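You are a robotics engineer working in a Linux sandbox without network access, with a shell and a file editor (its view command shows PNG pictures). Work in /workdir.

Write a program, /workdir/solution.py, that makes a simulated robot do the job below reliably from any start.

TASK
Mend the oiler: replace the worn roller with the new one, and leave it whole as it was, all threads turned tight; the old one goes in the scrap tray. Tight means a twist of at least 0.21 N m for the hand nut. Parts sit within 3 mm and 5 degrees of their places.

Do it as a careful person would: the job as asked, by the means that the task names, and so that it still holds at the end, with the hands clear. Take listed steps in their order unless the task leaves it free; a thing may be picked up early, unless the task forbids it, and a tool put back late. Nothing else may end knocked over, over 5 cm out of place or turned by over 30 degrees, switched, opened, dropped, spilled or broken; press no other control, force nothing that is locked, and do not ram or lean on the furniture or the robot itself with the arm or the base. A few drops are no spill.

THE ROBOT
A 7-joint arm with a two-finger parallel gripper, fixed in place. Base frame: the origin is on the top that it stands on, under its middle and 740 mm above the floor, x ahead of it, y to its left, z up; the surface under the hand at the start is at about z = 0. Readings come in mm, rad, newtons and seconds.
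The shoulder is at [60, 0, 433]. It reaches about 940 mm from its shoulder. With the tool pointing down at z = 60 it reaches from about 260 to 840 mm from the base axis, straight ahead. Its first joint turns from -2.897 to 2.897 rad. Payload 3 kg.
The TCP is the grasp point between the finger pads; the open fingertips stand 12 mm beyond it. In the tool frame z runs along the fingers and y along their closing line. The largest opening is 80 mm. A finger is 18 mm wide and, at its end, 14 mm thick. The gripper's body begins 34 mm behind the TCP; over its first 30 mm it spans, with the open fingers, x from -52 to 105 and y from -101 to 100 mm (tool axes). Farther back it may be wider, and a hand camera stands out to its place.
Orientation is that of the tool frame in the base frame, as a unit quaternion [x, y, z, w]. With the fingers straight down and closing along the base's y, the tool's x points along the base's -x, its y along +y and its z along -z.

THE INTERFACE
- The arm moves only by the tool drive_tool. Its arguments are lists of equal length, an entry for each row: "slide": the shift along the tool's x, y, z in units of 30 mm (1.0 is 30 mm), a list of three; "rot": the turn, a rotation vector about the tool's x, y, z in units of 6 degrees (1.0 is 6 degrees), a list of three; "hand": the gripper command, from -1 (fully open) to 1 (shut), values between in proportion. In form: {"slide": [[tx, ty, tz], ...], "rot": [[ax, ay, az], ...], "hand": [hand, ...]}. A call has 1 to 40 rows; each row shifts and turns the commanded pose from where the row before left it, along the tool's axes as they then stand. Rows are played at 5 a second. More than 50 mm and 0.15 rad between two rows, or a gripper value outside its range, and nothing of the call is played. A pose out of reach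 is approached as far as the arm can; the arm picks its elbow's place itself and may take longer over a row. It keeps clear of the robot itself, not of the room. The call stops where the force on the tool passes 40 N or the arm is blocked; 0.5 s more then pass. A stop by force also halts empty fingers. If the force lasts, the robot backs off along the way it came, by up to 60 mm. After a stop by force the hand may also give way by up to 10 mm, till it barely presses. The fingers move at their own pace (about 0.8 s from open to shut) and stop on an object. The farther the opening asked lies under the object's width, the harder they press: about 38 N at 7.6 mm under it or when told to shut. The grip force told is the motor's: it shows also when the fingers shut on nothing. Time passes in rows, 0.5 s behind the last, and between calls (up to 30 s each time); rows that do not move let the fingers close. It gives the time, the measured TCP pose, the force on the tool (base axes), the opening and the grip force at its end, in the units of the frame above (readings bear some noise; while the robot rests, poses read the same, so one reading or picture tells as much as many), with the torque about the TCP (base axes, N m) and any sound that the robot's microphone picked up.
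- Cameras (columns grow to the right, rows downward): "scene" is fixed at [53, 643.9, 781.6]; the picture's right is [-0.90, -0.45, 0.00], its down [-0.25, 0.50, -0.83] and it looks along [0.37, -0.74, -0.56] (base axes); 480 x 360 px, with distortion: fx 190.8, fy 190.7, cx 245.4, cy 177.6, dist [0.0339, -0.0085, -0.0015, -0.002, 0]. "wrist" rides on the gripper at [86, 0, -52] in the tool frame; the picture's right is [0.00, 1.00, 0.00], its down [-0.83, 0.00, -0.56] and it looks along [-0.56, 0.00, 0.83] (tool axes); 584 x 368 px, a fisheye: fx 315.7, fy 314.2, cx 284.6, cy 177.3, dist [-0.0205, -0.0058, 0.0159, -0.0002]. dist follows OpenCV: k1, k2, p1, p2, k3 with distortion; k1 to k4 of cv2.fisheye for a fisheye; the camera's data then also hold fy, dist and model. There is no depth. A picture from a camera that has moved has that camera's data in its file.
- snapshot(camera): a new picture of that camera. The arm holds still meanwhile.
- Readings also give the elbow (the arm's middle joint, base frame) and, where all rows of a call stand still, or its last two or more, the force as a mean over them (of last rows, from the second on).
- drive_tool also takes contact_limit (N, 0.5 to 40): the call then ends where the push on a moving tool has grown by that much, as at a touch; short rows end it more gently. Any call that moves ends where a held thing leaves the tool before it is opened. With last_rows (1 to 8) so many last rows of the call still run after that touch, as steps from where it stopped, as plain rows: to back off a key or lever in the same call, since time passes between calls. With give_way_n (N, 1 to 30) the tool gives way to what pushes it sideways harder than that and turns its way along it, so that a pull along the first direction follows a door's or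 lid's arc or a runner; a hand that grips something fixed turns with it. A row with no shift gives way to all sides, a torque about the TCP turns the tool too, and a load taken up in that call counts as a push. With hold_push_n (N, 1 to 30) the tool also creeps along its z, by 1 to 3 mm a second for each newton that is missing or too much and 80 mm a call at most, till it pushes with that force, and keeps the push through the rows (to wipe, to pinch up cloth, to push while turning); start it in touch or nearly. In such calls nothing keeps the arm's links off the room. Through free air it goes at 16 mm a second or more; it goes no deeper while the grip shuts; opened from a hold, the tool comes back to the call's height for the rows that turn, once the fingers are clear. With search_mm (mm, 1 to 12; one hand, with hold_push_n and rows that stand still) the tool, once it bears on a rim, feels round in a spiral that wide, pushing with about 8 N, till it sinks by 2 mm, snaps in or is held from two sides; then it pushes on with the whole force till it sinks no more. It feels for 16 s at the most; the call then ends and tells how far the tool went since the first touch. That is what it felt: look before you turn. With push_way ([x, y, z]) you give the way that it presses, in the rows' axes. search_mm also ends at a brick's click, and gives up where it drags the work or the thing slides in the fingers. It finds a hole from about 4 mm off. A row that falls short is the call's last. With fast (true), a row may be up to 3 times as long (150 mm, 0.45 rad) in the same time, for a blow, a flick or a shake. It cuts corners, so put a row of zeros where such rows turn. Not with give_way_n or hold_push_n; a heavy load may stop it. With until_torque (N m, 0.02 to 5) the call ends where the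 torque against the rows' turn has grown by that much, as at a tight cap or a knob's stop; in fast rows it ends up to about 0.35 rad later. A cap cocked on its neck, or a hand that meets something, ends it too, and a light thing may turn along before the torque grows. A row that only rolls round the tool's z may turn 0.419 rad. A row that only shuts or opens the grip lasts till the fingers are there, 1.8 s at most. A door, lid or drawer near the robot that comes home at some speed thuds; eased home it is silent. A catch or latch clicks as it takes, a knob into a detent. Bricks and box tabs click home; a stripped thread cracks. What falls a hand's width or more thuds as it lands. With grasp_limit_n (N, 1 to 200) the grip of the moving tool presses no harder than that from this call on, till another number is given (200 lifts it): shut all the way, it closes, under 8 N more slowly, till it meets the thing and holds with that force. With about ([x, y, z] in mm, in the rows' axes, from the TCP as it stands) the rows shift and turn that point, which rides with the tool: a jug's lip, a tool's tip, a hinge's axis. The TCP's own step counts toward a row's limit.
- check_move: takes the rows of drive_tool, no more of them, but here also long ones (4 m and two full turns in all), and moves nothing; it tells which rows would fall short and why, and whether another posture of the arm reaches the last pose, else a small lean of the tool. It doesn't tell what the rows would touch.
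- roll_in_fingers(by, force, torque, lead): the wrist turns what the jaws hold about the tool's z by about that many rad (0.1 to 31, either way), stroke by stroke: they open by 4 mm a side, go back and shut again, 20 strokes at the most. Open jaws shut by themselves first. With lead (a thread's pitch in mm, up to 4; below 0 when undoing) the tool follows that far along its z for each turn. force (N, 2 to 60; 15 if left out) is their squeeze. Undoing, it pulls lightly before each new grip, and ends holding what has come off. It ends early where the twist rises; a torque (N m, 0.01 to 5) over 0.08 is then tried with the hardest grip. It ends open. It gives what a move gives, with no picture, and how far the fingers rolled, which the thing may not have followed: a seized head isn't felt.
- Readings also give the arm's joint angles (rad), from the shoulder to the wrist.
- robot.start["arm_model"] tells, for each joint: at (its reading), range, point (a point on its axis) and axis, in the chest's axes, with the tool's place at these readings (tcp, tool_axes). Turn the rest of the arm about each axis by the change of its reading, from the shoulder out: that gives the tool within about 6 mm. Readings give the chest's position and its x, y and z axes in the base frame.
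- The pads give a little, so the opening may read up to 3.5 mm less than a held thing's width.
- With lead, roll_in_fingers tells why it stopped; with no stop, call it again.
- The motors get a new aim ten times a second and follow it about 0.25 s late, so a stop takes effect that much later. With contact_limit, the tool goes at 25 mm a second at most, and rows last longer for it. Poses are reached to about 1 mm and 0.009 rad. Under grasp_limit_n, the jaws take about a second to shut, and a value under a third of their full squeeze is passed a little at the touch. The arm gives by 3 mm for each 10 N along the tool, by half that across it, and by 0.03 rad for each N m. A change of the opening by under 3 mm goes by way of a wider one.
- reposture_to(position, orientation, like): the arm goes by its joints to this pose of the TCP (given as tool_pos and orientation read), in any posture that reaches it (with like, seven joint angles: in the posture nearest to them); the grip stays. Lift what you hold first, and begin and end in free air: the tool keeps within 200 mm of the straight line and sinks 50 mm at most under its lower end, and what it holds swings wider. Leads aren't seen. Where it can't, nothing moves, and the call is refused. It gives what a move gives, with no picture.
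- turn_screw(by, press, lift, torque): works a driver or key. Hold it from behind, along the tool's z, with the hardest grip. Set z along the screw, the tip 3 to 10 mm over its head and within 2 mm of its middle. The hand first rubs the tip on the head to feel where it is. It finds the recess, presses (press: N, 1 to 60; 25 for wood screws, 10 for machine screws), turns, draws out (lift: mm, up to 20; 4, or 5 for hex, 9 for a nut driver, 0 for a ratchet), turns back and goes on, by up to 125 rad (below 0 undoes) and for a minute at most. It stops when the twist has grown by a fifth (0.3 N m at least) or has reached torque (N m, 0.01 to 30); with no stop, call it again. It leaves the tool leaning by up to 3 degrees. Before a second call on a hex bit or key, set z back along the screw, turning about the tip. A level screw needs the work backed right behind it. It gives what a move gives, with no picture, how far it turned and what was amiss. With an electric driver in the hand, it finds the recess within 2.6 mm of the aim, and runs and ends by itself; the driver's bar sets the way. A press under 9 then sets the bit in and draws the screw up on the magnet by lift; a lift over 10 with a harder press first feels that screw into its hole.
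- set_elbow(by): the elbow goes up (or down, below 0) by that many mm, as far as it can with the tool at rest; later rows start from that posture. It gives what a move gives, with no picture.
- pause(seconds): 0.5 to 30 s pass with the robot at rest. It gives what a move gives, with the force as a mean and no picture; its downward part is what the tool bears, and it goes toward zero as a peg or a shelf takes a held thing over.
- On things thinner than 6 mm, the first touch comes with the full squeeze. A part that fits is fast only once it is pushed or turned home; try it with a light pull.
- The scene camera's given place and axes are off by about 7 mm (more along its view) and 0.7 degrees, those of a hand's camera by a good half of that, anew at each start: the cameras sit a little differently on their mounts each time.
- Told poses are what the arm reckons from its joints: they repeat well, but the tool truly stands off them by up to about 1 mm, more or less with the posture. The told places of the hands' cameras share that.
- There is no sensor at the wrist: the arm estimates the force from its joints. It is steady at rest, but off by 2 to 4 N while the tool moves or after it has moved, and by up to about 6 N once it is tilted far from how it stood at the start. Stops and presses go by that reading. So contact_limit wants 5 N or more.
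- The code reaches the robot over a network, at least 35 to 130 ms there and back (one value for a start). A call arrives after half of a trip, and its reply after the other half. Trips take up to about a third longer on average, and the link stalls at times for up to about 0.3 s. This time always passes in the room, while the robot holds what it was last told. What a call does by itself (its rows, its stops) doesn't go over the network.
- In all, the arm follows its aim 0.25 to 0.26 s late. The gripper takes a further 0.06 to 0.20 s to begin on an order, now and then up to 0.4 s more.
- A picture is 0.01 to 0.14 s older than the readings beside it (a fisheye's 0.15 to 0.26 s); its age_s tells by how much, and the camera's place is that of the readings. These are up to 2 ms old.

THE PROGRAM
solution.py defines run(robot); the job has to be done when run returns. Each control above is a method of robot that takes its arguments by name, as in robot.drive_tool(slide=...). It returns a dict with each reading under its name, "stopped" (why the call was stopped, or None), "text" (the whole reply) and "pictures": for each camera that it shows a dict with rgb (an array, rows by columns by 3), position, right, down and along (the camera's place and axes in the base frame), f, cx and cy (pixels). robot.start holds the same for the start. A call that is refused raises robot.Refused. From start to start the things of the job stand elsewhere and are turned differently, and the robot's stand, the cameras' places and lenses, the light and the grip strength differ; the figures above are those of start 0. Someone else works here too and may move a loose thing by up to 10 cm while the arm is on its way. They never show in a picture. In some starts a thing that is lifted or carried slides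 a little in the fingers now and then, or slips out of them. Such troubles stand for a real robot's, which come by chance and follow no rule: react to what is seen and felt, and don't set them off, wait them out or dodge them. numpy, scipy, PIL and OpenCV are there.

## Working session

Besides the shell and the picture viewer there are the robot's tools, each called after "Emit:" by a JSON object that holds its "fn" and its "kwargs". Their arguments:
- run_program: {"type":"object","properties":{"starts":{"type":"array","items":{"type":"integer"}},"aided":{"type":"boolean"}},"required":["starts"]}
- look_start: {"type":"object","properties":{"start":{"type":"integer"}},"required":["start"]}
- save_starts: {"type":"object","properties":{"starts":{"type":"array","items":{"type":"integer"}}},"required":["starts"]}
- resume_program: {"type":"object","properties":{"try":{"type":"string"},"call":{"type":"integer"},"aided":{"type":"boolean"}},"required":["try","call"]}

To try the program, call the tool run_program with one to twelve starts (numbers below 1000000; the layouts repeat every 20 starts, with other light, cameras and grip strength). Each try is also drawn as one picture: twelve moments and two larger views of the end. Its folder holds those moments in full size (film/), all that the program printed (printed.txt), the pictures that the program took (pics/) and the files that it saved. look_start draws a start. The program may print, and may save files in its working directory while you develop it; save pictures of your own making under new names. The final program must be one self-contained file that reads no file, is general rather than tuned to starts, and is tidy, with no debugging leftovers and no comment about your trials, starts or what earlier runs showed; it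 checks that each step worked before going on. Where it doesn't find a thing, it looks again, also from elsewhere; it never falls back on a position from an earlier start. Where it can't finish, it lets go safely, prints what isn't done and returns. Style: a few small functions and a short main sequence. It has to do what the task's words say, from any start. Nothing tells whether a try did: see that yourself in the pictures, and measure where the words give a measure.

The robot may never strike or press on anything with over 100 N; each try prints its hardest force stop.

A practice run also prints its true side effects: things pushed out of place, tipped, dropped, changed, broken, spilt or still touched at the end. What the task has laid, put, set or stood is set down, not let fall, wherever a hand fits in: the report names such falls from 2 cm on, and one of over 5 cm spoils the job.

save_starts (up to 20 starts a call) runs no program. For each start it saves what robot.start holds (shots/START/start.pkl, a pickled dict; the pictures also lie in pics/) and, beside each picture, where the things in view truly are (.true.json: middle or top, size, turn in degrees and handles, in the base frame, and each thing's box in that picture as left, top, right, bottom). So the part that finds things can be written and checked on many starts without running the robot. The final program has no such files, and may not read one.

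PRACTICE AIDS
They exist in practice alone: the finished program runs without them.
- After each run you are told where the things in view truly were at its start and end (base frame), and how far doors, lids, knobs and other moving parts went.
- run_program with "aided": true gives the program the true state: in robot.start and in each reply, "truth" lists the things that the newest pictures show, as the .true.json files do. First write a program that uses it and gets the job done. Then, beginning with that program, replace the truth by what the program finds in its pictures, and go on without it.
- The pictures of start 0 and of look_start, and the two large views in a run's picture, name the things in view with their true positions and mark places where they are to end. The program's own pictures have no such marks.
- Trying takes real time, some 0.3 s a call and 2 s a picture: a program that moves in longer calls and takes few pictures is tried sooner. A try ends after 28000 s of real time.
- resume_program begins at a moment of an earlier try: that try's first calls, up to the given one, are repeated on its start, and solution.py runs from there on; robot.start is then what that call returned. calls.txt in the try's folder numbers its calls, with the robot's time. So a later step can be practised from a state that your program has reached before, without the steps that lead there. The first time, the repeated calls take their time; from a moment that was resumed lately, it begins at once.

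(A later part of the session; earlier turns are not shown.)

Emit:
{"fn": "run_program", "kwargs": {"starts": [0,1,3,4,5,7,8,9,11,13,14,19], "aided": true}}

```text
start 0: the program ran to its end; ended at 620 s after 370 calls; force stops 0; side effects: oil felt is still touched; picture: runs/015_start0/film.png
truly, at the start (base frame, mm): new roller middle [508.0, -51.0, 21.0], turned 158.0 degrees; pressure roller middle [456.0, -180.0, 79.0], turned -45.0 degrees; oil bar middle [456.0, -180.0, 126.0], turned -45.0 degrees; hand nut middle [400.0, -124.0, 122.0], turned -45.0 degrees; hand nut middle [513.0, -237.0, 122.0], turned -45.0 degrees; worn roller middle [456.0, -180.0, 37.0], turned -45.0 degrees; scrap tray top [714.0, -311.0, 4.0], turned -48.0 degrees; pawl middle [275.0, -389.0, 14.0], turned -44.0 degrees
truly, at the end (base frame, mm): new roller middle [540.0, 188.0, 166.0], turned 134.0 degrees; pressure roller middle [540.0, -377.0, 21.0], turned -45.0 degrees; oil bar middle [427.0, 131.0, 24.0], turned -45.0 degrees; hand nut middle [343.0, -293.0, 8.0], turned -153.0 degrees; hand nut middle [428.0, -377.0, 8.0], turned -47.0 degrees; steel strip coil middle [403.0, 445.0, 20.0], turned -45.0 degrees; leaflet middle [797.0, -2.0, 133.0], turned -52.0 degrees
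The new roller: there is no room for the hand.
The new roller: it cannot be made out between the fingers.
The new roller: it stuck on the way down.
The new roller: it cannot be made out between the fingers.
The new roller: it stuck on the way down.
The new roller: it lies too far askew in the fingers.
Stopped: the new roller could not be dealt with. Not done: fit new roller, fit pressure roller, fit oil bar, screw_on second nut, screw_on first nut
END real 862 cpu 52

start 1: the program ran to its end; ended at 444 s after 243 calls; force stops 0; side effects: oil felt is still touched; picture: runs/015_start1/film.png
truly, at the start (base frame, mm): new roller middle [327.0, 144.0, 21.0], turned -44.0 degrees; pressure roller middle [550.0, 145.0, 79.0], turned 0.0 degrees; oil bar middle [550.0, 145.0, 126.0], turned 0.0 degrees; hand nut middle [470.0, 145.0, 122.0], turned 0.0 degrees; hand nut middle [630.0, 145.0, 122.0], turned 0.0 degrees; worn roller middle [550.0, 145.0, 37.0], turned 0.0 degrees; scrap tray top [825.0, 235.0, 4.0], turned -3.0 degrees; leaflet middle [650.0, 510.0, 133.0], turned 13.0 degrees
truly, at the end (base frame, mm): new roller middle [320.0, 204.0, 187.0], turned 179.0 degrees; pressure roller middle [650.0, -56.0, 21.0], turned 0.0 degrees; oil bar middle [350.0, 345.0, 24.0], turned 0.0 degrees; hand nut middle [550.0, -16.0, 8.0], turned 72.0 degrees; hand nut middle [450.0, -14.0, 8.0], turned -111.0 degrees; worn roller middle [811.0, 245.0, 25.0], turned 177.0 degrees; scrap tray top [825.0, 235.0, 4.0], turned -3.0 degrees
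The new roller: it cannot be made out between the fingers.
The new roller: it stuck on the way down.
The new roller: something lies in the way.
The new roller: something lies in the way.
The new roller: something lies in the way.
The new roller: something lies in the way.
Stopped: the new roller could not be dealt with. Not done: fit new roller, fit pressure roller, fit oil bar, screw_on second nut, screw_on first nut
END real 685 cpu 30

start 3: the program ran to its end; ended at 590 s after 310 calls; force stops 0; side effects: oil felt is still touched; picture: runs/015_start3/film.png
truly, at the start (base frame, mm): new roller middle [77.0, -232.0, 21.0], turned -56.0 degrees; pressure roller middle [95.0, -550.0, 79.0], turned -90.0 degrees; oil bar middle [95.0, -550.0, 126.0], turned -90.0 degrees; hand nut middle [95.0, -470.0, 122.0], turned -90.0 degrees; hand nut middle [95.0, -630.0, 122.0], turned -90.0 degrees; worn roller middle [95.0, -550.0, 37.0], turned -90.0 degrees; scrap tray top [185.0, -825.0, 4.0], turned -93.0 degrees
truly, at the end (base frame, mm): new roller middle [292.0, -282.0, 190.0], turned 90.0 degrees; pressure roller middle [-105.0, -651.0, 21.0], turned -90.0 degrees; oil bar middle [-66.0, -410.0, 24.0], turned -90.0 degrees; hand nut middle [-66.0, -550.0, 8.0], turned -110.0 degrees; hand nut middle [214.0, -388.0, 8.0], turned -23.0 degrees; worn roller middle [185.0, -816.0, 25.0], turned -93.0 degrees; scrap tray top [185.0, -825.0, 4.0], turned -93.0 degrees; steel strip coil middle [500.0, -70.0, 20.0], turned -90.0 degrees; leaflet middle [429.0, -574.0, 133.0], turned -95.0 degrees
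The new roller: it stuck on the way down.
The new roller: it cannot be made out between the fingers.
The new roller: it cannot be made out between the fingers.
The new roller: it stuck on the way down.
The new roller: something lies in the way.
The new roller: something lies in the way.
Stopped: the new roller could not be dealt with. Not done: fit new roller, fit pressure roller, fit oil bar, screw_on second nut, screw_on first nut
END real 787 cpu 45

start 4: the program ran to its end; ended at 607 s after 345 calls; force stops 0; side effects: none; picture: runs/015_start4/film.png
truly, at the start (base frame, mm): new roller middle [432.0, 82.0, 21.0], turned -116.0 degrees; pressure roller middle [500.0, 245.0, 79.0], turned 0.0 degrees; oil bar middle [500.0, 245.0, 126.0], turned 0.0 degrees; hand nut middle [420.0, 245.0, 122.0], turned 0.0 degrees; hand nut middle [580.0, 245.0, 122.0], turned 0.0 degrees; worn roller middle [500.0, 245.0, 37.0], turned 0.0 degrees; scrap tray top [775.0, 335.0, 4.0], turned -3.0 degrees; pawl middle [519.0, -30.0, 14.0], turned 1.0 degrees; scrap tray middle [775.0, 335.0, 18.0], turned -3.0 degrees
truly, at the end (base frame, mm): new roller middle [500.0, 245.0, 37.0], turned 180.0 degrees; pressure roller middle [421.0, 85.0, 21.0], turned 0.0 degrees; oil bar middle [621.0, 105.0, 24.0], turned 0.0 degrees; hand nut middle [354.0, 386.0, 8.0], turned -17.0 degrees; hand nut middle [300.0, 286.0, 8.0], turned 66.0 degrees; worn roller middle [768.0, 335.0, 25.0], turned 177.0 degrees; scrap tray top [775.0, 335.0, 4.0], turned -3.0 degrees; pawl middle [519.0, -30.0, 14.0], turned 1.0 degrees
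The first nut: something lies in the way.
The new roller: it cannot be made out between the fingers.
The pressure roller: it stuck on the way down.
The pressure roller: something lies in the way.
The pressure roller: something lies in the way.
The pressure roller: the arm was stopped on its way.
The pressure roller: there is no room for the hand.
The pressure roller: it stuck on the way down.
Stopped: the pressure roller could not be dealt with. Not done: fit pressure roller, fit oil bar, screw_on second nut, screw_on first nut
END real 865 cpu 45

start 5: the program ran to its end; ended at 485 s after 261 calls; force stops 0; side effects: oil felt is still touched; picture: runs/015_start5/film.png
truly, at the start (base frame, mm): new roller middle [383.0, 73.0, 21.0], turned -90.0 degrees; pressure roller middle [491.0, -216.0, 79.0], turned -45.0 degrees; oil bar middle [491.0, -216.0, 126.0], turned -45.0 degrees; hand nut middle [435.0, -159.0, 122.0], turned -45.0 degrees; hand nut middle [548.0, -272.0, 122.0], turned -45.0 degrees; worn roller middle [491.0, -216.0, 37.0], turned -45.0 degrees; scrap tray top [750.0, -346.0, 4.0], turned -48.0 degrees; pawl middle [311.0, -424.0, 14.0], turned -44.0 degrees
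truly, at the end (base frame, mm): new roller middle [458.0, 157.0, 165.0], turned -45.0 degrees; pressure roller middle [491.0, 10.0, 21.0], turned -45.0 degrees; oil bar middle [281.0, -316.0, 24.0], turned -45.0 degrees; hand nut middle [380.0, -330.0, 8.0], turned -41.0 degrees; steel strip coil middle [438.0, 410.0, 20.0], turned -45.0 degrees
The new roller: it cannot be made out between the fingers.
The new roller: it cannot be made out between the fingers.
The new roller: it cannot be made out between the fingers.
The new roller: it stuck on the way down.
The new roller: it lies too far askew in the fingers.
The new roller: something lies in the way.
Stopped: the new roller could not be dealt with. Not done: fit new roller, fit pressure roller, fit oil bar, screw_on second nut, screw_on first nut
END real 688 cpu 38

start 7: the program ran to its end; ended at 620 s after 401 calls; force stops 1, the hardest at 40 N; side effects: scrap tray was pushed out of place; scrap tray is still touched; picture: runs/015_start7/film.png
truly, at the start (base frame, mm): new roller middle [378.0, 247.0, 21.0], turned 102.0 degrees; pressure roller middle [550.0, 145.0, 79.0], turned 0.0 degrees; oil bar middle [550.0, 145.0, 126.0], turned 0.0 degrees; hand nut middle [470.0, 145.0, 122.0], turned 0.0 degrees; hand nut middle [630.0, 145.0, 122.0], turned 0.0 degrees; worn roller middle [550.0, 145.0, 37.0], turned 0.0 degrees; scrap tray top [825.0, 235.0, 4.0], turned -3.0 degrees; leaflet middle [489.0, 454.0, 133.0], turned 0.0 degrees
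truly, at the end (base frame, mm): new roller middle [378.0, 247.0, 21.0], turned 102.0 degrees; pressure roller middle [370.0, -94.0, 21.0], turned 0.0 degrees; oil bar middle [650.0, -75.0, 24.0], turned 0.0 degrees; hand nut middle [549.0, -14.0, 8.0], turned 14.0 degrees; hand nut middle [429.0, -14.0, 8.0], turned 75.0 degrees; worn roller middle [148.0, 409.0, 20.0], turned 3.0 degrees; scrap tray top [154.0, 293.0, 54.0], turned -89.0 degrees; scrap tray middle [154.0, 300.0, 66.0], turned -89.0 degrees; steel strip coil middle [70.0, 550.0, 20.0], turned 0.0 degrees; leaflet middle [489.0, 454.0, 133.0], turned 0.0 degrees
The worn roller: the arm was stopped on its way.
The worn roller: there is no room for the hand.
The worn roller: there is no room for the hand.
The worn roller: there is no room for the hand.
The worn roller: the scrap tray is not where it was.
Stopped: the scrap tray was not found. Not done: scrap worn roller, fit new roller, fit pressure roller, fit oil bar, screw_on second nut, screw_on first nut
END real 923 cpu 57

start 8: the program ran to its end; ended at 518 s after 304 calls; force stops 0; side effects: oil felt is still touched; picture: runs/015_start8/film.png
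truly, at the start (base frame, mm): new roller middle [345.0, 361.0, 21.0], turned -24.0 degrees; pressure roller middle [550.0, 245.0, 79.0], turned 0.0 degrees; oil bar middle [550.0, 245.0, 126.0], turned 0.0 degrees; hand nut middle [470.0, 245.0, 122.0], turned 0.0 degrees; hand nut middle [630.0, 245.0, 122.0], turned 0.0 degrees; worn roller middle [550.0, 245.0, 37.0], turned 0.0 degrees; scrap tray top [825.0, 335.0, 4.0], turned -3.0 degrees; steel strip coil middle [70.0, 650.0, 20.0], turned 0.0 degrees
truly, at the end (base frame, mm): new roller middle [363.0, 346.0, 168.0], turned -180.0 degrees; pressure roller middle [670.0, 86.0, 21.0], turned 0.0 degrees; oil bar middle [471.0, 25.0, 24.0], turned 0.0 degrees; hand nut middle [550.0, 85.0, 8.0], turned 74.0 degrees; hand nut middle [411.0, 105.0, 8.0], turned -92.0 degrees; worn roller middle [809.0, 327.0, 25.0], turned 177.0 degrees; scrap tray top [826.0, 335.0, 4.0], turned -3.0 degrees; leaflet middle [450.0, 563.0, 133.0], turned -4.0 degrees; steel strip coil middle [70.0, 650.0, 20.0], turned 0.0 degrees
The new roller: it stuck on the way down.
The new roller: it lies too far askew in the fingers.
The new roller: it stuck on the way down.
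The new roller: it lies too far askew in the fingers.
The new roller: it stuck on the way down.
The new roller: it lies too far askew in the fingers.
Stopped: the new roller could not be dealt with. Not done: fit new roller, fit pressure roller, fit oil bar, screw_on second nut, screw_on first nut
END real 756 cpu 43

start 9: the program ran to its end; ended at 592 s after 329 calls; force stops 1, the hardest at 40 N; side effects: none; picture: runs/015_start9/film.png
truly, at the start (base frame, mm): new roller middle [228.0, 683.0, 21.0], turned -17.0 degrees; pressure roller middle [245.0, 400.0, 79.0], turned -90.0 degrees; oil bar middle [245.0, 400.0, 126.0], turned -90.0 degrees; hand nut middle [245.0, 480.0, 122.0], turned -90.0 degrees; hand nut middle [245.0, 320.0, 122.0], turned -90.0 degrees; worn roller middle [245.0, 400.0, 37.0], turned -90.0 degrees; scrap tray top [335.0, 125.0, 4.0], turned -93.0 degrees; leaflet middle [520.0, 377.0, 133.0], turned -88.0 degrees; scrap tray middle [335.0, 125.0, 18.0], turned -93.0 degrees
truly, at the end (base frame, mm): new roller middle [167.0, 620.0, 21.0], turned -91.0 degrees; pressure roller middle [486.0, 39.0, 21.0], turned -90.0 degrees; oil bar middle [25.0, 620.0, 24.0], turned -90.0 degrees; hand nut middle [85.0, 541.0, 8.0], turned -62.0 degrees; hand nut middle [86.0, 440.0, 8.0], turned -113.0 degrees; worn roller middle [336.0, 125.0, 25.0], turned -93.0 degrees; scrap tray top [335.0, 125.0, 4.0], turned -93.0 degrees; leaflet middle [520.0, 377.0, 133.0], turned -88.0 degrees
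The new roller: it stuck on the way down.
The new roller: it stuck on the way down.
The new roller: it lies too far askew in the fingers.
The new roller: it stuck on the way down.
The new roller: it stuck on the way down.
The new roller: it lies too far askew in the fingers.
Stopped: the new roller could not be dealt with. Not done: fit new roller, fit pressure roller, fit oil bar, screw_on second nut, screw_on first nut
END real 874 cpu 57

start 11: the program ran to its end; ended at 682 s after 418 calls; force stops 4, the hardest at 40 N; side effects: none; picture: runs/015_start11/film.png
truly, at the start (base frame, mm): new roller middle [695.0, 139.0, 21.0], turned 64.0 degrees; pressure roller middle [385.0, 39.0, 79.0], turned -135.0 degrees; oil bar middle [385.0, 39.0, 126.0], turned -135.0 degrees; hand nut middle [442.0, 95.0, 122.0], turned -135.0 degrees; hand nut middle [329.0, -18.0, 122.0], turned -135.0 degrees; worn roller middle [385.0, 39.0, 37.0], turned -135.0 degrees; scrap tray top [255.0, -219.0, 4.0], turned -138.0 degrees; leaflet middle [582.0, -249.0, 133.0], turned -127.0 degrees
truly, at the end (base frame, mm): new roller middle [385.0, 38.0, 37.0], turned 45.0 degrees; pressure roller middle [569.0, 82.0, 21.0], turned -135.0 degrees; oil bar middle [385.0, 350.0, 24.0], turned -135.0 degrees; hand nut middle [512.0, 251.0, 8.0], turned 180.0 degrees; hand nut middle [386.0, 237.0, 8.0], turned -141.0 degrees; worn roller middle [257.0, -218.0, 25.0], turned -138.0 degrees; scrap tray top [255.0, -219.0, 4.0], turned -138.0 degrees; leaflet middle [582.0, -249.0, 133.0], turned -127.0 degrees; pawl middle [177.0, 219.0, 14.0], turned -134.0 degrees
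The new roller: it lies too far askew in the fingers.
The pressure roller: it stuck on the way down.
The pressure roller: it stuck on the way down.
The pressure roller: it stuck on the way down.
The pressure roller: it stuck on the way down.
The pressure roller: it stuck on the way down.
The pressure roller: it stuck on the way down.
Stopped: the pressure roller could not be dealt with. Not done: fit pressure roller, fit oil bar, screw_on second nut, screw_on first nut
END real 986 cpu 63

start 13: the program ran to its end; ended at 514 s after 296 calls; force stops 0; side effects: none; picture: runs/015_start13/film.png
truly, at the start (base frame, mm): new roller middle [454.0, -270.0, 21.0], turned 132.0 degrees; pressure roller middle [562.0, -216.0, 79.0], turned -45.0 degrees; oil bar middle [562.0, -216.0, 126.0], turned -45.0 degrees; hand nut middle [506.0, -159.0, 122.0], turned -45.0 degrees; hand nut middle [619.0, -272.0, 122.0], turned -45.0 degrees; worn roller middle [562.0, -216.0, 37.0], turned -45.0 degrees; scrap tray top [820.0, -346.0, 4.0], turned -48.0 degrees; leaflet middle [842.0, -65.0, 133.0], turned -39.0 degrees
truly, at the end (base frame, mm): new roller middle [457.0, -330.0, 21.0], turned 132.0 degrees; pressure roller middle [422.0, 39.0, 21.0], turned -45.0 degrees; oil bar middle [549.0, 110.0, 24.0], turned -45.0 degrees; hand nut middle [422.0, -73.0, 8.0], turned -1.0 degrees; worn roller middle [803.0, -341.0, 25.0], turned 132.0 degrees; scrap tray top [820.0, -346.0, 4.0], turned -48.0 degrees; pawl middle [382.0, -424.0, 14.0], turned -44.0 degrees; scrap tray middle [820.0, -346.0, 18.0], turned -48.0 degrees
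The new roller: it cannot be made out between the fingers.
The new roller: it cannot be made out between the fingers.
The new roller: it stuck on the way down.
The new roller: something lies in the way.
The new roller: something lies in the way.
The new roller: something lies in the way.
Stopped: the new roller could not be dealt with. Not done: fit new roller, fit pressure roller, fit oil bar, screw_on second nut, screw_on first nut
END real 733 cpu 37

start 14: the program ran to its end; ended at 412 s after 235 calls; force stops 0; side effects: oil felt is still touched; picture: runs/015_start14/film.png
truly, at the start (base frame, mm): new roller middle [326.0, 320.0, 21.0], turned -145.0 degrees; pressure roller middle [450.0, 195.0, 79.0], turned 0.0 degrees; oil bar middle [450.0, 195.0, 126.0], turned 0.0 degrees; hand nut middle [370.0, 195.0, 122.0], turned 0.0 degrees; hand nut middle [530.0, 195.0, 122.0], turned 0.0 degrees; worn roller middle [450.0, 195.0, 37.0], turned 0.0 degrees; scrap tray top [725.0, 285.0, 4.0], turned -3.0 degrees
truly, at the end (base frame, mm): new roller middle [451.0, 194.0, 228.0], turned 0.0 degrees; pressure roller middle [151.0, 415.0, 21.0], turned 0.0 degrees; oil bar middle [652.0, 95.0, 24.0], turned 0.0 degrees; hand nut middle [450.0, 35.0, 8.0], turned -15.0 degrees; hand nut middle [571.0, 35.0, 8.0], turned 71.0 degrees; worn roller middle [725.0, 285.0, 25.0], turned 177.0 degrees; scrap tray top [725.0, 285.0, 4.0], turned -3.0 degrees; pawl middle [469.0, -80.0, 14.0], turned 1.0 degrees; leaflet middle [515.0, 522.0, 133.0], turned -1.0 degrees; scrap tray middle [725.0, 285.0, 18.0], turned -3.0 degrees
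The new roller: it stuck on the way down.
The new roller: there is no free place on the bench.
The new roller: there is no free place on the bench.
The new roller: there is no free place on the bench.
The new roller: there is no free place on the bench.
The new roller: there is no free place on the bench.
Stopped: the new roller could not be dealt with. Not done: fit new roller, fit pressure roller, fit oil bar, screw_on second nut, screw_on first nut
END real 584 cpu 23

start 19: the program ran to its end; ended at 696 s after 384 calls; force stops 0; side effects: none; picture: runs/015_start19/film.png
truly, at the start (base frame, mm): new roller middle [251.0, 456.0, 21.0], turned 70.0 degrees; pressure roller middle [550.0, 245.0, 79.0], turned 0.0 degrees; oil bar middle [550.0, 245.0, 126.0], turned 0.0 degrees; hand nut middle [470.0, 245.0, 122.0], turned 0.0 degrees; hand nut middle [630.0, 245.0, 122.0], turned 0.0 degrees; worn roller middle [550.0, 245.0, 37.0], turned 0.0 degrees; scrap tray top [825.0, 335.0, 4.0], turned -3.0 degrees; leaflet middle [585.0, 566.0, 133.0], turned 5.0 degrees; pawl middle [569.0, -30.0, 14.0], turned 1.0 degrees
truly, at the end (base frame, mm): new roller middle [550.0, 245.0, 37.0], turned 0.0 degrees; pressure roller middle [289.0, 424.0, 21.0], turned 0.0 degrees; oil bar middle [310.0, 264.0, 24.0], turned 0.0 degrees; hand nut middle [549.0, 85.0, 8.0], turned -13.0 degrees; hand nut middle [430.0, 84.0, 8.0], turned 71.0 degrees; worn roller middle [809.0, 326.0, 25.0], turned -3.0 degrees; scrap tray top [825.0, 335.0, 4.0], turned -3.0 degrees; leaflet middle [585.0, 566.0, 133.0], turned 5.0 degrees; steel strip coil middle [70.0, 650.0, 20.0], turned 0.0 degrees
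The pressure roller: it stuck on the way down.
The pressure roller: it stuck on the way down.
The pressure roller: something lies in the way.
The pressure roller: it stuck on the way down.
The pressure roller: it stuck on the way down.
The pressure roller: it stuck on the way down.
Stopped: the pressure roller could not be dealt with. Not done: fit pressure roller, fit oil bar, screw_on second nut, screw_on first nut
END real 983 cpu 68
```

```bash
cd /workdir && cat > dev/blk.sh <<'EOF'
#!/bin/sh
# blk.sh run pattern occurrence lines width
awk -v n="$2" -v k="${3:-1}" -v m="${4:-40}" 'index($0,n)>0{c++} c>=k&&p<m{print;p++}' /workdir/runs/$1/log.txt | grep -v "check:\|PIC" | sed 's/stopped in row \([0-9]*\): the force on the tool changed by.*q37/CONTACT@\1 q37/; s/  */ /g; s/q37 [^ ]* [^ ]*//' | cut -c1-${5:-190}
EOF
chmod +x dev/blk.sh; for s in 14 1 19; do echo "--- $s"; dev/blk.sh 015_start$s "== line_up" 1 24; done
```

```text
--- 14
== line_up [] real 531
 380.1 #218 drive n17 [416.4, 194.6, 144.7] F [-3.2, -0.2, -5.6] Tz -0.02 gap 39.6 37.9  
 locate ROLLER [450.31 195.09 138.3 -0.01 0.23 -0.19] moved [ 0.75 0. 0.84 -0.31 0.25 -0.16] q 0.79
 INHAND new roller [-0.06 0.35 0.24 -0.13 -0. -0.26] oil [ 0.32 0.08 138.19 -0.14 0.24 -0.18] truth [([451.0, 195.0, 138.0], 0.0, 0)]
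 locate oiler [450.68 195.01 0.3 0.1 -0. -0.01] moved [ 0.68 0.03 0.19 0.01 0. -0.03] q 0.72
== hang_in [] real 540
 382.4 #221 drive n3 [416.7, 194.4, 138.5] F [-3.6, -1.8, -5.5] Tz -0.16 gap 39.6 38.0  
 384.2 #222 drive n6 8 [417.3, 194.9, 126.7] F [-2.1, -2.2, -5.7] Tz -0.15 gap 39.6 37.9  
 387.7 #223 drive n14 5 [413.3, 194.8, 127.4] F [-0.7, -0.9, -6.0] Tz -0.03 gap 39.6 38.1 CONTACT@14  
 389.3 #224 drive n5 10 [416.1, 194.3, 124.5] F [-1.5, -1.5, -4.8] Tz -0.11 gap 39.6 37.8  
 390.3 #225 drive n2 10 [416.0, 194.1, 120.0] F [-1.6, -1.5, -5.4] Tz 0.06 gap 39.6 37.7  
 locate ROLLER [449.44 194.65 114.53 0.09 0.14 -0.16] moved [-0.48 -0.01 0.93 -0.11 -0.1 0.01] q 0.76
 INHAND new roller [-0.54 0.35 1.17 -0.24 -0.1 -0.25] oil [ -0.55 -0.35 114.42 -0.04 0.14 -0.15] truth [([450.0, 194.0, 113.0], 0.0, 0)]
 HEIGHT 77.6 part [-0.55 -0.35 77.42 -0.04 0.14 -0.15]
 395.1 #227 drive n17 10 [415.2, 194.4, 43.8] F [-4.2, -2.3, 0.4] Tz 0.09 gap 39.6 37.5 CONTACT@17  
 locate ROLLER [444.61 194.5 40.82 0.7 -4.45 6.04] moved [-4.04 -0.46 2.42 6.22 -4.44 0.84] q 0.25
 locate ROLLER [461.37 197.73 28.21 -1.54 -6.44 -3.28] moved [ 12.73 2.79 -10.17 -3.21 -6.42 -1.82] q 0.43
 locate ROLLER [468.29 195.37 47.94 -0.87 -20.33 -4.34] moved [ 19.55 0.41 0.27 -4.45 -10.32 -1.31] q 0.43
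 locate ROLLER [431.37 194.76 42.38 0.45 -1.41 -0.14] moved [-17.28 -0.19 6.81 0.04 -11.44 0.31] q 0.42
 locate ROLLER [455.64 194.23 46.79 -1.95 -20.34 -4.49] moved [ 5.17 -0.69 -6.97 -5.15 1.71 -1.78] q 0.32
 locate ROLLER [462.91 195.07 28.56 -1.34 33.54 2.68] moved [16.49 0.05 9.16 3.6 11.48 -1.52] q 0.44
--- 1
== line_up [] real 510
 330.8 #189 drive n25 [516.1, 143.7, 143.7] F [1.5, 0.9, -5.4] Tz 0.22 gap 39.5 35.8  
 locate ROLLER [549.93 143.9 135.85 0.2 0.76 0.36] moved [-0.11 -0.4 -0.33 0.14 0.33 0.2 ] q 0.79
 INHAND new roller [-0.14 0.27 -1.21 0.5 0.53 0.29] oil [ -0.24 -1.03 135.96 0.17 0.79 0.39] truth [([549.0, 143.0, 137.0], 180.0, 0)]
 locate oiler [550.89 144.64 -0.07 0.01 -0.04 -0. ] moved [ 0.66 -0.23 0.05 0.02 -0.01 -0.02] q 0.68
== hang_in [] real 524
 333.0 #192 drive n3 [517.2, 144.2, 139.4] F [0.1, 0.5, -6.2] Tz 0.17 gap 39.5 35.8  
 334.8 #193 drive n6 8 [516.8, 144.4, 127.5] F [0.0, 0.8, -6.8] Tz 0.19 gap 39.5 35.3  
 337.5 #194 drive n13 5 [514.1, 144.7, 128.1] F [2.7, 1.3, -6.5] Tz 0.16 gap 39.5 36.0 CONTACT@10  
 339.0 #195 drive n5 10 [516.7, 144.9, 124.7] F [0.3, 0.3, -6.0] Tz 0.17 gap 39.5 36.3  
 340.0 #196 drive n2 10 [516.4, 144.9, 121.0] F [1.2, 1.7, -5.8] Tz 0.3 gap 39.5 36.0  
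 locate ROLLER [550.03 144.95 115.4 -0.1 -0.93 -0.52] moved [-0.31 -0.02 1.76 -0.38 -0.86 -0.19] q 0.72
 INHAND new roller [-0.43 0.23 0.55 0.12 -0.33 0.1 ] oil [ -0.15 0.03 115.52 -0.13 -0.9 -0.49] truth [([550.0, 145.0, 115.0], 180.0, 1)]
 HEIGHT 79.7 part [-0.15 0.03 78.52 -0.13 -0.9 -0.49]
 344.9 #198 drive n17 10 [516.3, 145.0, 43.7] F [1.7, 2.4, -3.4] Tz 0.42 gap 39.8 36.2 CONTACT@17  
 locate ROLLER [551.29 145.06 38.91 -0.05 -2.45 -0.09] moved [ 1.37 0. 0.79 0.43 -1.53 0.04] q 0.36
 locate ROLLER [551.66 145.92 45.79 0.65 9.54 0.83] moved [ 1.85 0.81 7.67 1.28 10.47 0.72] q 0.43
 locate ROLLER [551.27 145.1 39.22 0. -2.67 -0.16] moved [-0.05 0.04 -4.88 0.39 8.25 0.04] q 0.36
 locate ROLLER [549.22 144.9 34.38 -0.3 18.2 -0.33] moved [ 0.44 -0.11 2.13 0.19 9.13 -0.02] q 0.43
 locate ROLLER [560.28 145.13 53.73 -0.1 -30.91 0.1 ] moved [10.88 -0.07 -1.75 0.6 -7.99 -0.27] q 0.38
 locate ROLLER [548.79 146.08 24.98 0.05 23.89 -0.13] moved [3.5 1.17 0.37 0.24 2.82 0.39] q 0.38
--- 19
== line_up [] real 555
 380.1 #211 drive n35 [515.4, 245.1, 144.5] F [0.3, -0.1, -2.9] Tz -0.41 gap 39.6 45.1  
 locate ROLLER [549.56 245.2 137.26 0.27 0.15 0.06] moved [-0.08 0.01 0.95 0.06 0.07 -0.15] q 0.8
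 INHAND new roller [ 0.16 -0.18 -0.73 -0.15 0.14 -0.15] oil [ -0.32 0.61 137.68 0.09 0.13 0.07] truth [([550.0, 245.0, 138.0], 0.0, 0)]
 locate oiler [549.69 244.71 -0.4 0.2 -0.01 0.05] moved [-0.15 0.15 0.02 0.06 -0.03 0.01] q 0.69
== hang_in [] real 570
 382.5 #214 drive n3 [515.5, 244.2, 139.4] F [-0.7, 0.4, -3.4] Tz -0.26 gap 39.6 45.2  
 384.3 #215 drive n6 8 [515.9, 244.4, 127.9] F [-0.6, -0.9, -3.1] Tz -0.24 gap 39.6 45.2  
 387.3 #216 drive n14 5 [513.4, 244.2, 127.9] F [2.1, -0.2, -3.5] Tz -0.35 gap 39.6 45.1 CONTACT@12  
 388.9 #217 drive n5 10 [515.7, 244.6, 124.1] F [0.6, -0.4, -2.8] Tz -0.23 gap 39.6 45.1  
 389.9 #218 drive n2 10 [515.6, 245.0, 120.5] F [-0.2, -0.3, -2.9] Tz -0.2 gap 39.6 45.1  
 locate ROLLER [549.94 244.66 116.11 0.17 -1.32 -1.49] moved [ 0.18 -0.38 2.92 -1.3 -1.58 -0.07] q 0.74
 INHAND new roller [ 0.35 -0.56 2.18 -1.46 -1.44 -0.21] oil [ 0.06 0.07 116.53 -0.02 -1.34 -1.48] truth [([550.0, 245.0, 114.0], 0.0, 0)]
 HEIGHT 81.5 part [ 0.06 0.07 79.53 -0.02 -1.34 -1.48]
 394.7 #220 drive n17 10 [515.9, 244.8, 44.0] F [-0.3, -2.0, 0.1] Tz -0.38 gap 39.6 44.8 CONTACT@17  
 locate ROLLER [552.18 244.23 42.07 0.21 -2.76 5.83] moved [ 2. -0.3 2.41 7.33 -1.45 0.1 ] q 0.14
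 locate ROLLER [528.11 244.82 38.67 0.29 2.1 10.42] moved [-22.15 0.44 -0.41 11.91 3.42 -0.14] q 0.39
 locate ROLLER [532.26 244.93 37.72 -0.5 -0.74 -9.82] moved [-19.42 0.63 -4.17 -8.4 10.6 0.38] q 0.27
 locate ROLLER [532.31 244.45 40.41 0.19 -0.55 -2.25] moved [-17.46 -0.06 4.11 -0.72 -9.23 -0.27] q 0.46
 locate ROLLER [561.1 243.99 52.83 -0.6 -26.59 0.34] moved [10.77 -0.39 -4.61 1.43 -3.26 -0.73] q 0.26
 locate ROLLER [529.87 244.03 32.79 0.53 33.91 2.27] moved [-17.2 -0.34 -0.38 3.65 13.23 0.27] q 0.25
```

```bash
cd /workdir && cat src/a_base.py src/b_view.py
```

```text
"""Mend the strip oiler: swap its worn roller for the new one and build it up again.

Lengths are in mm and angles in degrees, unless a name says otherwise. A pose is a 4 x 4 matrix.
"""
from collections import namedtuple
from contextlib import suppress
from functools import cached_property
from itertools import combinations, product

import cv2
import numpy as np
from numpy.linalg import inv, norm
from scipy.optimize import least_squares
from scipy.spatial.transform import Rotation


class Mishap(Exception):
    """A step did not work."""


# ---------------------------------------------------------------- geometry

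def pose(x=0, y=0, z=0, yaw=0, pitch=0, roll=0):
    T = np.eye(4)
    T[:3, :3] = Rotation.from_euler("ZYX", [yaw, pitch, roll], degrees=True).as_matrix()
    T[:3, 3] = x, y, z
    return T


def nudge(step):
    """The pose (or poses) for a shift and a rotation vector, six numbers in all."""
    T = np.tile(np.eye(4), step.shape[:-1] + (1, 1))
    T[..., :3, :3] = Rotation.from_rotvec(np.radians(step[..., 3:])).as_matrix()
    T[..., :3, 3] = step[..., :3]
    return T


def step_between(A, B):
    """The shift and rotation vector that lead from pose A to pose B, in the axes of A."""
    D = inv(A) @ B
    return np.r_[D[:3, 3], np.degrees(Rotation.from_matrix(D[:3, :3]).as_rotvec())]


def raised(T, height):
    return pose(z=height) @ T


def apply(T, points):
    return points @ T[..., :3, :3].swapaxes(-1, -2) + T[..., None, :3, 3]


def bearing(vector):
    return np.degrees(np.arctan2(vector[1], vector[0]))


def hand_pose(x=0, y=0, z=0, heading=0, lean=0, roll=0):
    """Fingers down, the camera behind them as seen along the heading; a lean lifts the camera."""
    return pose(x, y, z, heading) @ pose(roll=roll) @ pose(pitch=180 + lean)


# ---------------------------------------------------------------- shapes

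AXES = np.eye(3)
Solid = namedtuple("Solid", "centre half axis")


def box(xs, ys, zs, axis=None):
    """A box; with an axis, the cylinder that fills it. One number stands for a centred width."""
    spans = np.array([(-s / 2, s / 2) if np.isscalar(s) else sorted(s) for s in (xs, ys, zs)])
    return Solid(spans.mean(1), np.diff(spans)[:, 0] / 2, axis)


def shifted(shape, by):
    return [solid._replace(centre=solid.centre + by) for solid in shape]


def cloud(shape, spacing):
    """Points that fill a shape."""
    points = []
    for centre, half, axis in shape:
        ticks = [np.linspace(-1, 1, int(np.ceil(2 * h / spacing)) + 1) for h in half]
        unit = np.stack(np.meshgrid(*ticks), -1).reshape(-1, 3)
        if axis is not None:
            across = np.arange(3) != axis
            unit[:, across] /= np.maximum(1, norm(unit[:, across], axis=1, keepdims=True))
        points.append(centre + unit * half)
    return np.vstack(points)


def contour(solid, eye, spacing):
    """Points on a solid's edges and on its outline as seen from the eye, with their tangents."""
    centre, half, k = solid

    def line(middle, k):
        ticks = np.linspace(-1, 1, max(3, int(2 * half[k] / spacing)) + 2)[1:-1, None]
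        return np.c_[middle + ticks * half[k] * AXES[k], np.tile(AXES[k], (len(ticks), 1))]

    def spoke(angle):
        return np.outer(np.cos(angle), AXES[k - 2]) + np.outer(np.sin(angle), AXES[k - 1])

    if k is None:
        return np.vstack([line(centre + half * (a * AXES[k - 1] + b * AXES[k - 2]), k)
                          for k, a, b in product(range(3), (-1, 1), (-1, 1))])
    radius, to_eye = half[k - 1], (eye - centre)[[k - 2, k - 1]]
    angles = np.linspace(0, 2 * np.pi, max(16, int(7 * radius / spacing)), endpoint=False)
    pieces = [np.c_[centre + end * half * AXES[k] + radius * spoke(angles), spoke(angles + np.pi / 2)]
              for end in (-1, 1)]
    if norm(to_eye) > radius:
        sides = np.radians(bearing(to_eye)) + np.arccos(radius / norm(to_eye)) * np.array([-1, 1])
        pieces += [line(middle, k) for middle in centre + radius * spoke(sides)]
    return np.vstack(pieces)


def hidden(points, eye, solid):
    """Which points the solid hides from the eye."""
    centre, half, k = solid
    normals, depths = np.vstack([AXES, -AXES]), np.r_[half, half]
    if k is not None:
        angles = np.arange(32) * np.pi / 16
        facets = np.outer(np.cos(angles), AXES[k - 2]) + np.outer(np.sin(angles), AXES[k - 1])
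        normals, depths = np.vstack([normals, facets]), np.r_[depths, np.full(32, half[k - 1])]
    rate = (eye - points) @ normals.T
    crossing = (depths - 0.25 - (points - centre) @ normals.T) / np.where(rate == 0, 1e-9, rate)
    return np.where(rate < 0, crossing, 0).max(1) < np.where(rate >= 0, crossing, 1).min(1)


def outline(shape, in_camera, around=()):
    """The edge points of a shape that the camera sees past the solids around it, and their tangents."""
    eye = inv(in_camera)[:3, 3]
    edges = np.vstack([contour(solid, eye, max(1, norm(eye - solid.centre) / 70)) for solid in shape])
    for solid in [*shape, *around]:
        edges = edges[~hidden(edges[:, :3], eye, solid)]
    return edges[:, :3], edges[:, 3:]


SIDES = (-1, 1)
FRAME = ([box(235.6, 83.3, (0, 9))]
         + [box((70.5 * s, 89.8 * s), 51.2, (9, 101)) for s in SIDES]
         + [box((56 * s, 70.5 * s), (15 * t, 25.6 * t), (9, 101)) for s in SIDES for t in SIDES]
         + [box((76.6 * s, 83.4 * s), 6.8, (101, 126), 2) for s in SIDES])
ROLLER = [box(104.6, 39.4, 39.4, 0)] + [box((57.8 * s, 69.8 * s), 25.1, 43.4) for s in SIDES]
BAR = ([box(183.8, 44, (-35.4, -23.2)), box(29.4, 29.4, (-12, 10.4), 2), box(31.6, 31.6, (10.4, 12.4), 2)]
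       + [box((75.4 * s, 84.6 * s), 9.2, (-23.22, -23.2), 2) for s in SIDES])
NUT = [box(26.3, 26.3, (-5.4, 4.6), 2), box(16, 16, (-10.5, -5.4), 2), box(8.7, 8.7, (4.58, 4.6), 2)]
TRAY = ([box(190, 120, (0, 4))] + [box(190, (57 * s, 60 * s), (4, 35)) for s in SIDES]
        + [box((92 * s, 95 * s), 120, (4, 35)) for s in SIDES])
PALM = [box(44, 202, (-34, -50)), box(64, 206, (-50, -105)), box((-53, 0), 44, (-43, -80)),
        box((25, 90), 30, (-65, -95))]
CAMERA, CAMERA_SEAT = [box(44, 42, (-28, 0))], pose(86, 0, -52, pitch=-34)
WRIST = [box(130, 130, (-105, -330), 2)]


def hand_cloud(gap, spacing):
    return np.vstack([cloud(PALM + fingers(gap), spacing), apply(CAMERA_SEAT, cloud(CAMERA, spacing))])


def within(shape, points):
    """Whether any of the points lies inside a shape made of boxes."""
    return any((abs(points - centre) < half).all(1).any() for centre, half, _ in shape)


def fingers(gap):
    return [box(width, (s * (gap / 2 + inner), s * (gap / 2 + outer)), span) for s in SIDES
            for width, inner, outer, span in ((21, -1, 16, (-10, 13)), (24, 4, 29, (-45, -8)))]


# ---------------------------------------------------------------- seeing

class View:
    """One picture of the hand camera. Colours are judged against that of the bench."""

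    def __init__(self, picture, gap, tool):
        self.lens, self.gap, self.tool = picture, gap, tool
        self.told = pose(*picture["position"])
        axes = np.array([picture[name] for name in ("right", "down", "along")]).T
        self.told[:3, :3] = Rotation.from_matrix(axes).as_matrix()
        self.smooth = cv2.GaussianBlur(picture["rgb"].astype(np.float32), (0, 0), 0.9)
        self.tone = np.log(self.smooth + 45)
        self.mount(np.eye(4))

    def mount(self, correction):
        """Take the camera to sit off its told place by this much."""
        self.camera = self.told @ correction
        self.blind = self.silhouette(fingers(self.gap), self.tool, 3)

    def pixels(self, points):
        """Where points, given in the camera's axes, lie in the picture."""
        lens = self.lens
        off_axis = np.hypot(points[..., 0], points[..., 1]) + 1e-9
        angle = np.minimum(np.arctan2(off_axis, points[..., 2]), 1.4)
        scale = angle * np.polyval([*lens["dist"][::-1], 1], angle ** 2) / off_axis
        return points[..., :2] * scale[..., None] * [lens["f"], lens["fy"]] + [lens["cx"], lens["cy"]]

    def on_level(self, pixels, height):
        """Where the rays through these pixels meet a level plane."""
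        lens = self.lens
        matrix = np.array([[lens["f"], 0, lens["cx"]], [0, lens["fy"], lens["cy"]], [0, 0, 1]])
        flat = cv2.fisheye.undistortPoints(pixels.reshape(-1, 1, 2).astype(float), matrix, np.array(lens["dist"]))
        rays = np.c_[flat[:, 0], np.ones(len(flat))] @ self.camera[:3, :3].T
        drop = (height - self.camera[2, 3]) / np.minimum(rays[:, 2:], -1e-3)
        return self.camera[:2, 3] + rays[:, :2] * drop

    def lookup(self, image, pixels, *layer):
        """The image's values at these pixels, and which of the pixels are in plain sight."""
        exact = np.rint(pixels).astype(int)
        inside = np.clip(exact, 2, np.array(image.shape[1::-1]) - 3)
        index = inside[..., 1], inside[..., 0]
        return image[index + layer], (exact == inside).all(-1) & ~self.blind[index]

    def silhouette(self, shape, place, margin):
        mask = np.zeros(self.tone.shape[:2], np.uint8)
        for solid in shape:
            pixels = self.pixels(apply(inv(self.camera) @ place, cloud([solid], solid.half.max() / 2)))
            cv2.fillConvexPoly(mask, cv2.convexHull(np.rint(pixels).astype(np.int32)), 1)
        return cv2.dilate(mask, np.ones((2 * margin + 1,) * 2, np.uint8)) > 0

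    @cached_property
    def colours(self):
        red, green, blue = np.log(cv2.GaussianBlur(self.smooth, (0, 0), 0.8) + 4).transpose(2, 0, 1)
        warm, yellow = red - green, green - blue
        woody = (warm > 0.11) & (warm < 0.4) & (yellow > 0.22) & (yellow < 0.6)
        warm, yellow, light = (tone - np.median(np.r_[tone[woody], usual])
                               for tone, usual in ((warm, 0.2), (yellow, 0.35), (green, 4.8)))
        bleached = (warm < -0.07) & (warm > -0.36) & (yellow > -0.6)
        return {"wood": (warm > -0.07) & (warm < 0.13) & (yellow > -0.12) & (yellow < 0.2) & (light > -0.9),
                "red": (warm > 0.25) & (yellow < 0.2), "blue": yellow < -0.65,
                "cream": bleached & (light > -0.25), "metal": (bleached & (light > -0.8)) | (yellow > 0.25),
                "brown": (light < -0.6) & (warm > -0.15) & (warm < 0.2) & (yellow > -0.3) & (yellow < 0.2)}

    def patches(self, colour, height):
        """Each patch of a colour, taken to lie at this height: its pose, length, width and share of bench around."""
        mask = cv2.morphologyEx(np.uint8(self.colours[colour] & ~self.blind), cv2.MORPH_OPEN, np.ones((3, 3)))
        for rim in cv2.findContours(mask, cv2.RETR_EXTERNAL, cv2.CHAIN_APPROX_NONE)[0]:
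            if len(rim) > 14:
                rim = rim[:, 0]
                (x, y), sides, yaw = cv2.minAreaRect(np.float32(self.on_level(rim, height)))
                outward = rim - rim.mean(0)
                wood, seen = self.lookup(self.colours["wood"], rim + 8 * outward / norm(outward, axis=1)[:, None])
                yield (pose(x, y, height, yaw + 90 * (sides[1] > sides[0])), max(sides), min(sides),
                       (wood & seen).sum() / (seen.sum() + 1))

    def project_edges(self, in_camera, points, tangents):
        pixels = self.pixels(apply(in_camera, points))
        normals = (self.pixels(apply(in_camera, points + 0.1 * tangents)) - pixels)[..., ::-1] * [1, -1]
        return pixels, normals / (norm(normals, axis=-1, keepdims=True) + 1e-9)

    @cached_property
    def edge_distance(self):
        """For each pixel and each of eight directions, how far off the nearest such edge is."""
        tone = cv2.GaussianBlur(self.tone - 0.6 * self.tone.mean(2, keepdims=True), (0, 0), 0.9)
        dx, dy = (cv2.Sobel(tone, cv2.CV_32F, *order) / 8 for order in ((1, 0), (0, 1)))
        angle = np.arctan2(2 * (dx * dy).sum(2), (dx * dx - dy * dy).sum(2)) / 2
        strength = 1e4 * np.sqrt((dx * dx + dy * dy).sum(2))
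        edges = cv2.Canny(*((strength * f(angle)).astype(np.int16) for f in (np.cos, np.sin)),
                          110, 180, L2gradient=True) > 0
        return np.dstack([cv2.distanceTransform(
            np.uint8(~(edges & (np.cos(2 * (angle - k * np.pi / 8)) > 0.75))), cv2.DIST_L2, 3) for k in range(8)])

    def support(self, in_camera, points, tangents, tolerance):
        """The share of an outline that lies on edges of the picture, for one pose or many."""
        pixels, normals = self.project_edges(in_camera, points, tangents)
        direction = np.rint(np.arctan2(normals[..., 1], normals[..., 0]) * 8 / np.pi).astype(int) % 8
        distance, seen = self.lookup(self.edge_distance, pixels, direction)
        hits = np.exp(-0.5 * (distance / tolerance) ** 2) * seen
        return hits.sum(-1) / (seen.sum(-1) + 0.1 * (~seen).sum(-1) + 1)

    def match_edges(self, in_camera, shape, around, reach):
        """For the shape's edge points: the picture's nearest edge, its normal, and a weight."""
        points, tangents = outline(shape, in_camera, around)
        pixels, normals = self.project_edges(in_camera, points, tangents)
        seen = self.lookup(self.blind, pixels)[1]
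        points, pixels, normals = points[seen], pixels[seen], normals[seen]
        if not seen.any():
            return points, pixels, normals, np.zeros(0)
        offsets = np.arange(-reach - 1.5, reach + 1.6, 0.5)
        scan = pixels[:, None] + offsets[:, None] * normals[:, None]
        beside = normals[:, None, ::-1] * [1, -1]
        tone = sum(cv2.remap(self.tone, np.float32(scan + k * beside), None, cv2.INTER_LINEAR,
                             borderMode=cv2.BORDER_REPLICATE) for k in (-1.5, 0, 1.5)) / 3
        change = tone[:, 2:] - tone[:, :-2]
        change = norm(change - 0.6 * change.mean(2, keepdims=True), axis=2)
        before, here, after, offsets = change[:, :-2], change[:, 1:-1], change[:, 2:], offsets[2:-2]
        peaks = here * (here >= before) * (here >= after)
        best = (np.minimum(peaks, 0.12) * np.exp(-(offsets / reach) ** 2)).argmax(1)
        index = np.arange(len(points)), best
        finer = (before - after)[index] / np.minimum((before - 2 * here + after)[index], -1e-9)
        found = pixels + (offsets[best] + 0.25 * np.clip(finer, -1, 1))[:, None] * normals
        return points, found, normals, np.clip((peaks[index] - 0.014) / 0.04, 0, 1)


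def align(views, shape, in_camera, spread, reaches, around=()):
    """The numbers, each likely within its spread, for which in_camera(view, numbers) fits the edges."""
    numbers = np.zeros(len(spread))
    for reach in reaches:
        matches = [view.match_edges(in_camera(view, numbers * spread), shape, around, reach) for view in views]

        def misfit(numbers):
            gaps = np.concatenate([
                weights * ((view.pixels(apply(in_camera(view, numbers * spread), points)) - found) * normals).sum(1)
                for view, (points, found, normals, weights) in zip(views, matches)])
            return np.r_[np.sign(gaps) * np.sqrt(np.log1p((4 * gaps / reach) ** 2)) * reach / 6, numbers]

        numbers = least_squares(misfit, numbers, max_nfev=12).x
    return numbers * spread


def locate(view, shape, guess, spread, around=()):
    """The pose near the guess that best fits the picture, and the share of its outline that is found."""
    spread, random = np.array(spread, float), np.random.default_rng(0)
    start = inv(view.camera) @ guess
    points, tangents = outline(shape, start, around)
    sparse = slice(None, None, len(points) // 250 + 1)
    blur = 150 * spread[:3].max() / norm(start[:3, 3])
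    best = np.zeros((1, 6))
    for scale in (1, 0.5, 0.25, 0.12, 0.06):
        trials = np.r_[best, random.choice(best, 900) + scale * random.normal(size=(900, 6))]
        scores = view.support(start @ nudge(trials * spread), points[sparse], tangents[sparse], max(1.5, blur * scale))
        best = trials[np.argsort(0.004 * (trials ** 2).sum(1) - scores)[:25]]
    start = start @ nudge(best[0] * spread)
    found = start @ nudge(align([view], shape, lambda _, step: start @ nudge(step), spread, (5, 3, 2, 2), around))
    return view.camera @ found, view.support(found, *outline(shape, found, around), 2)
```

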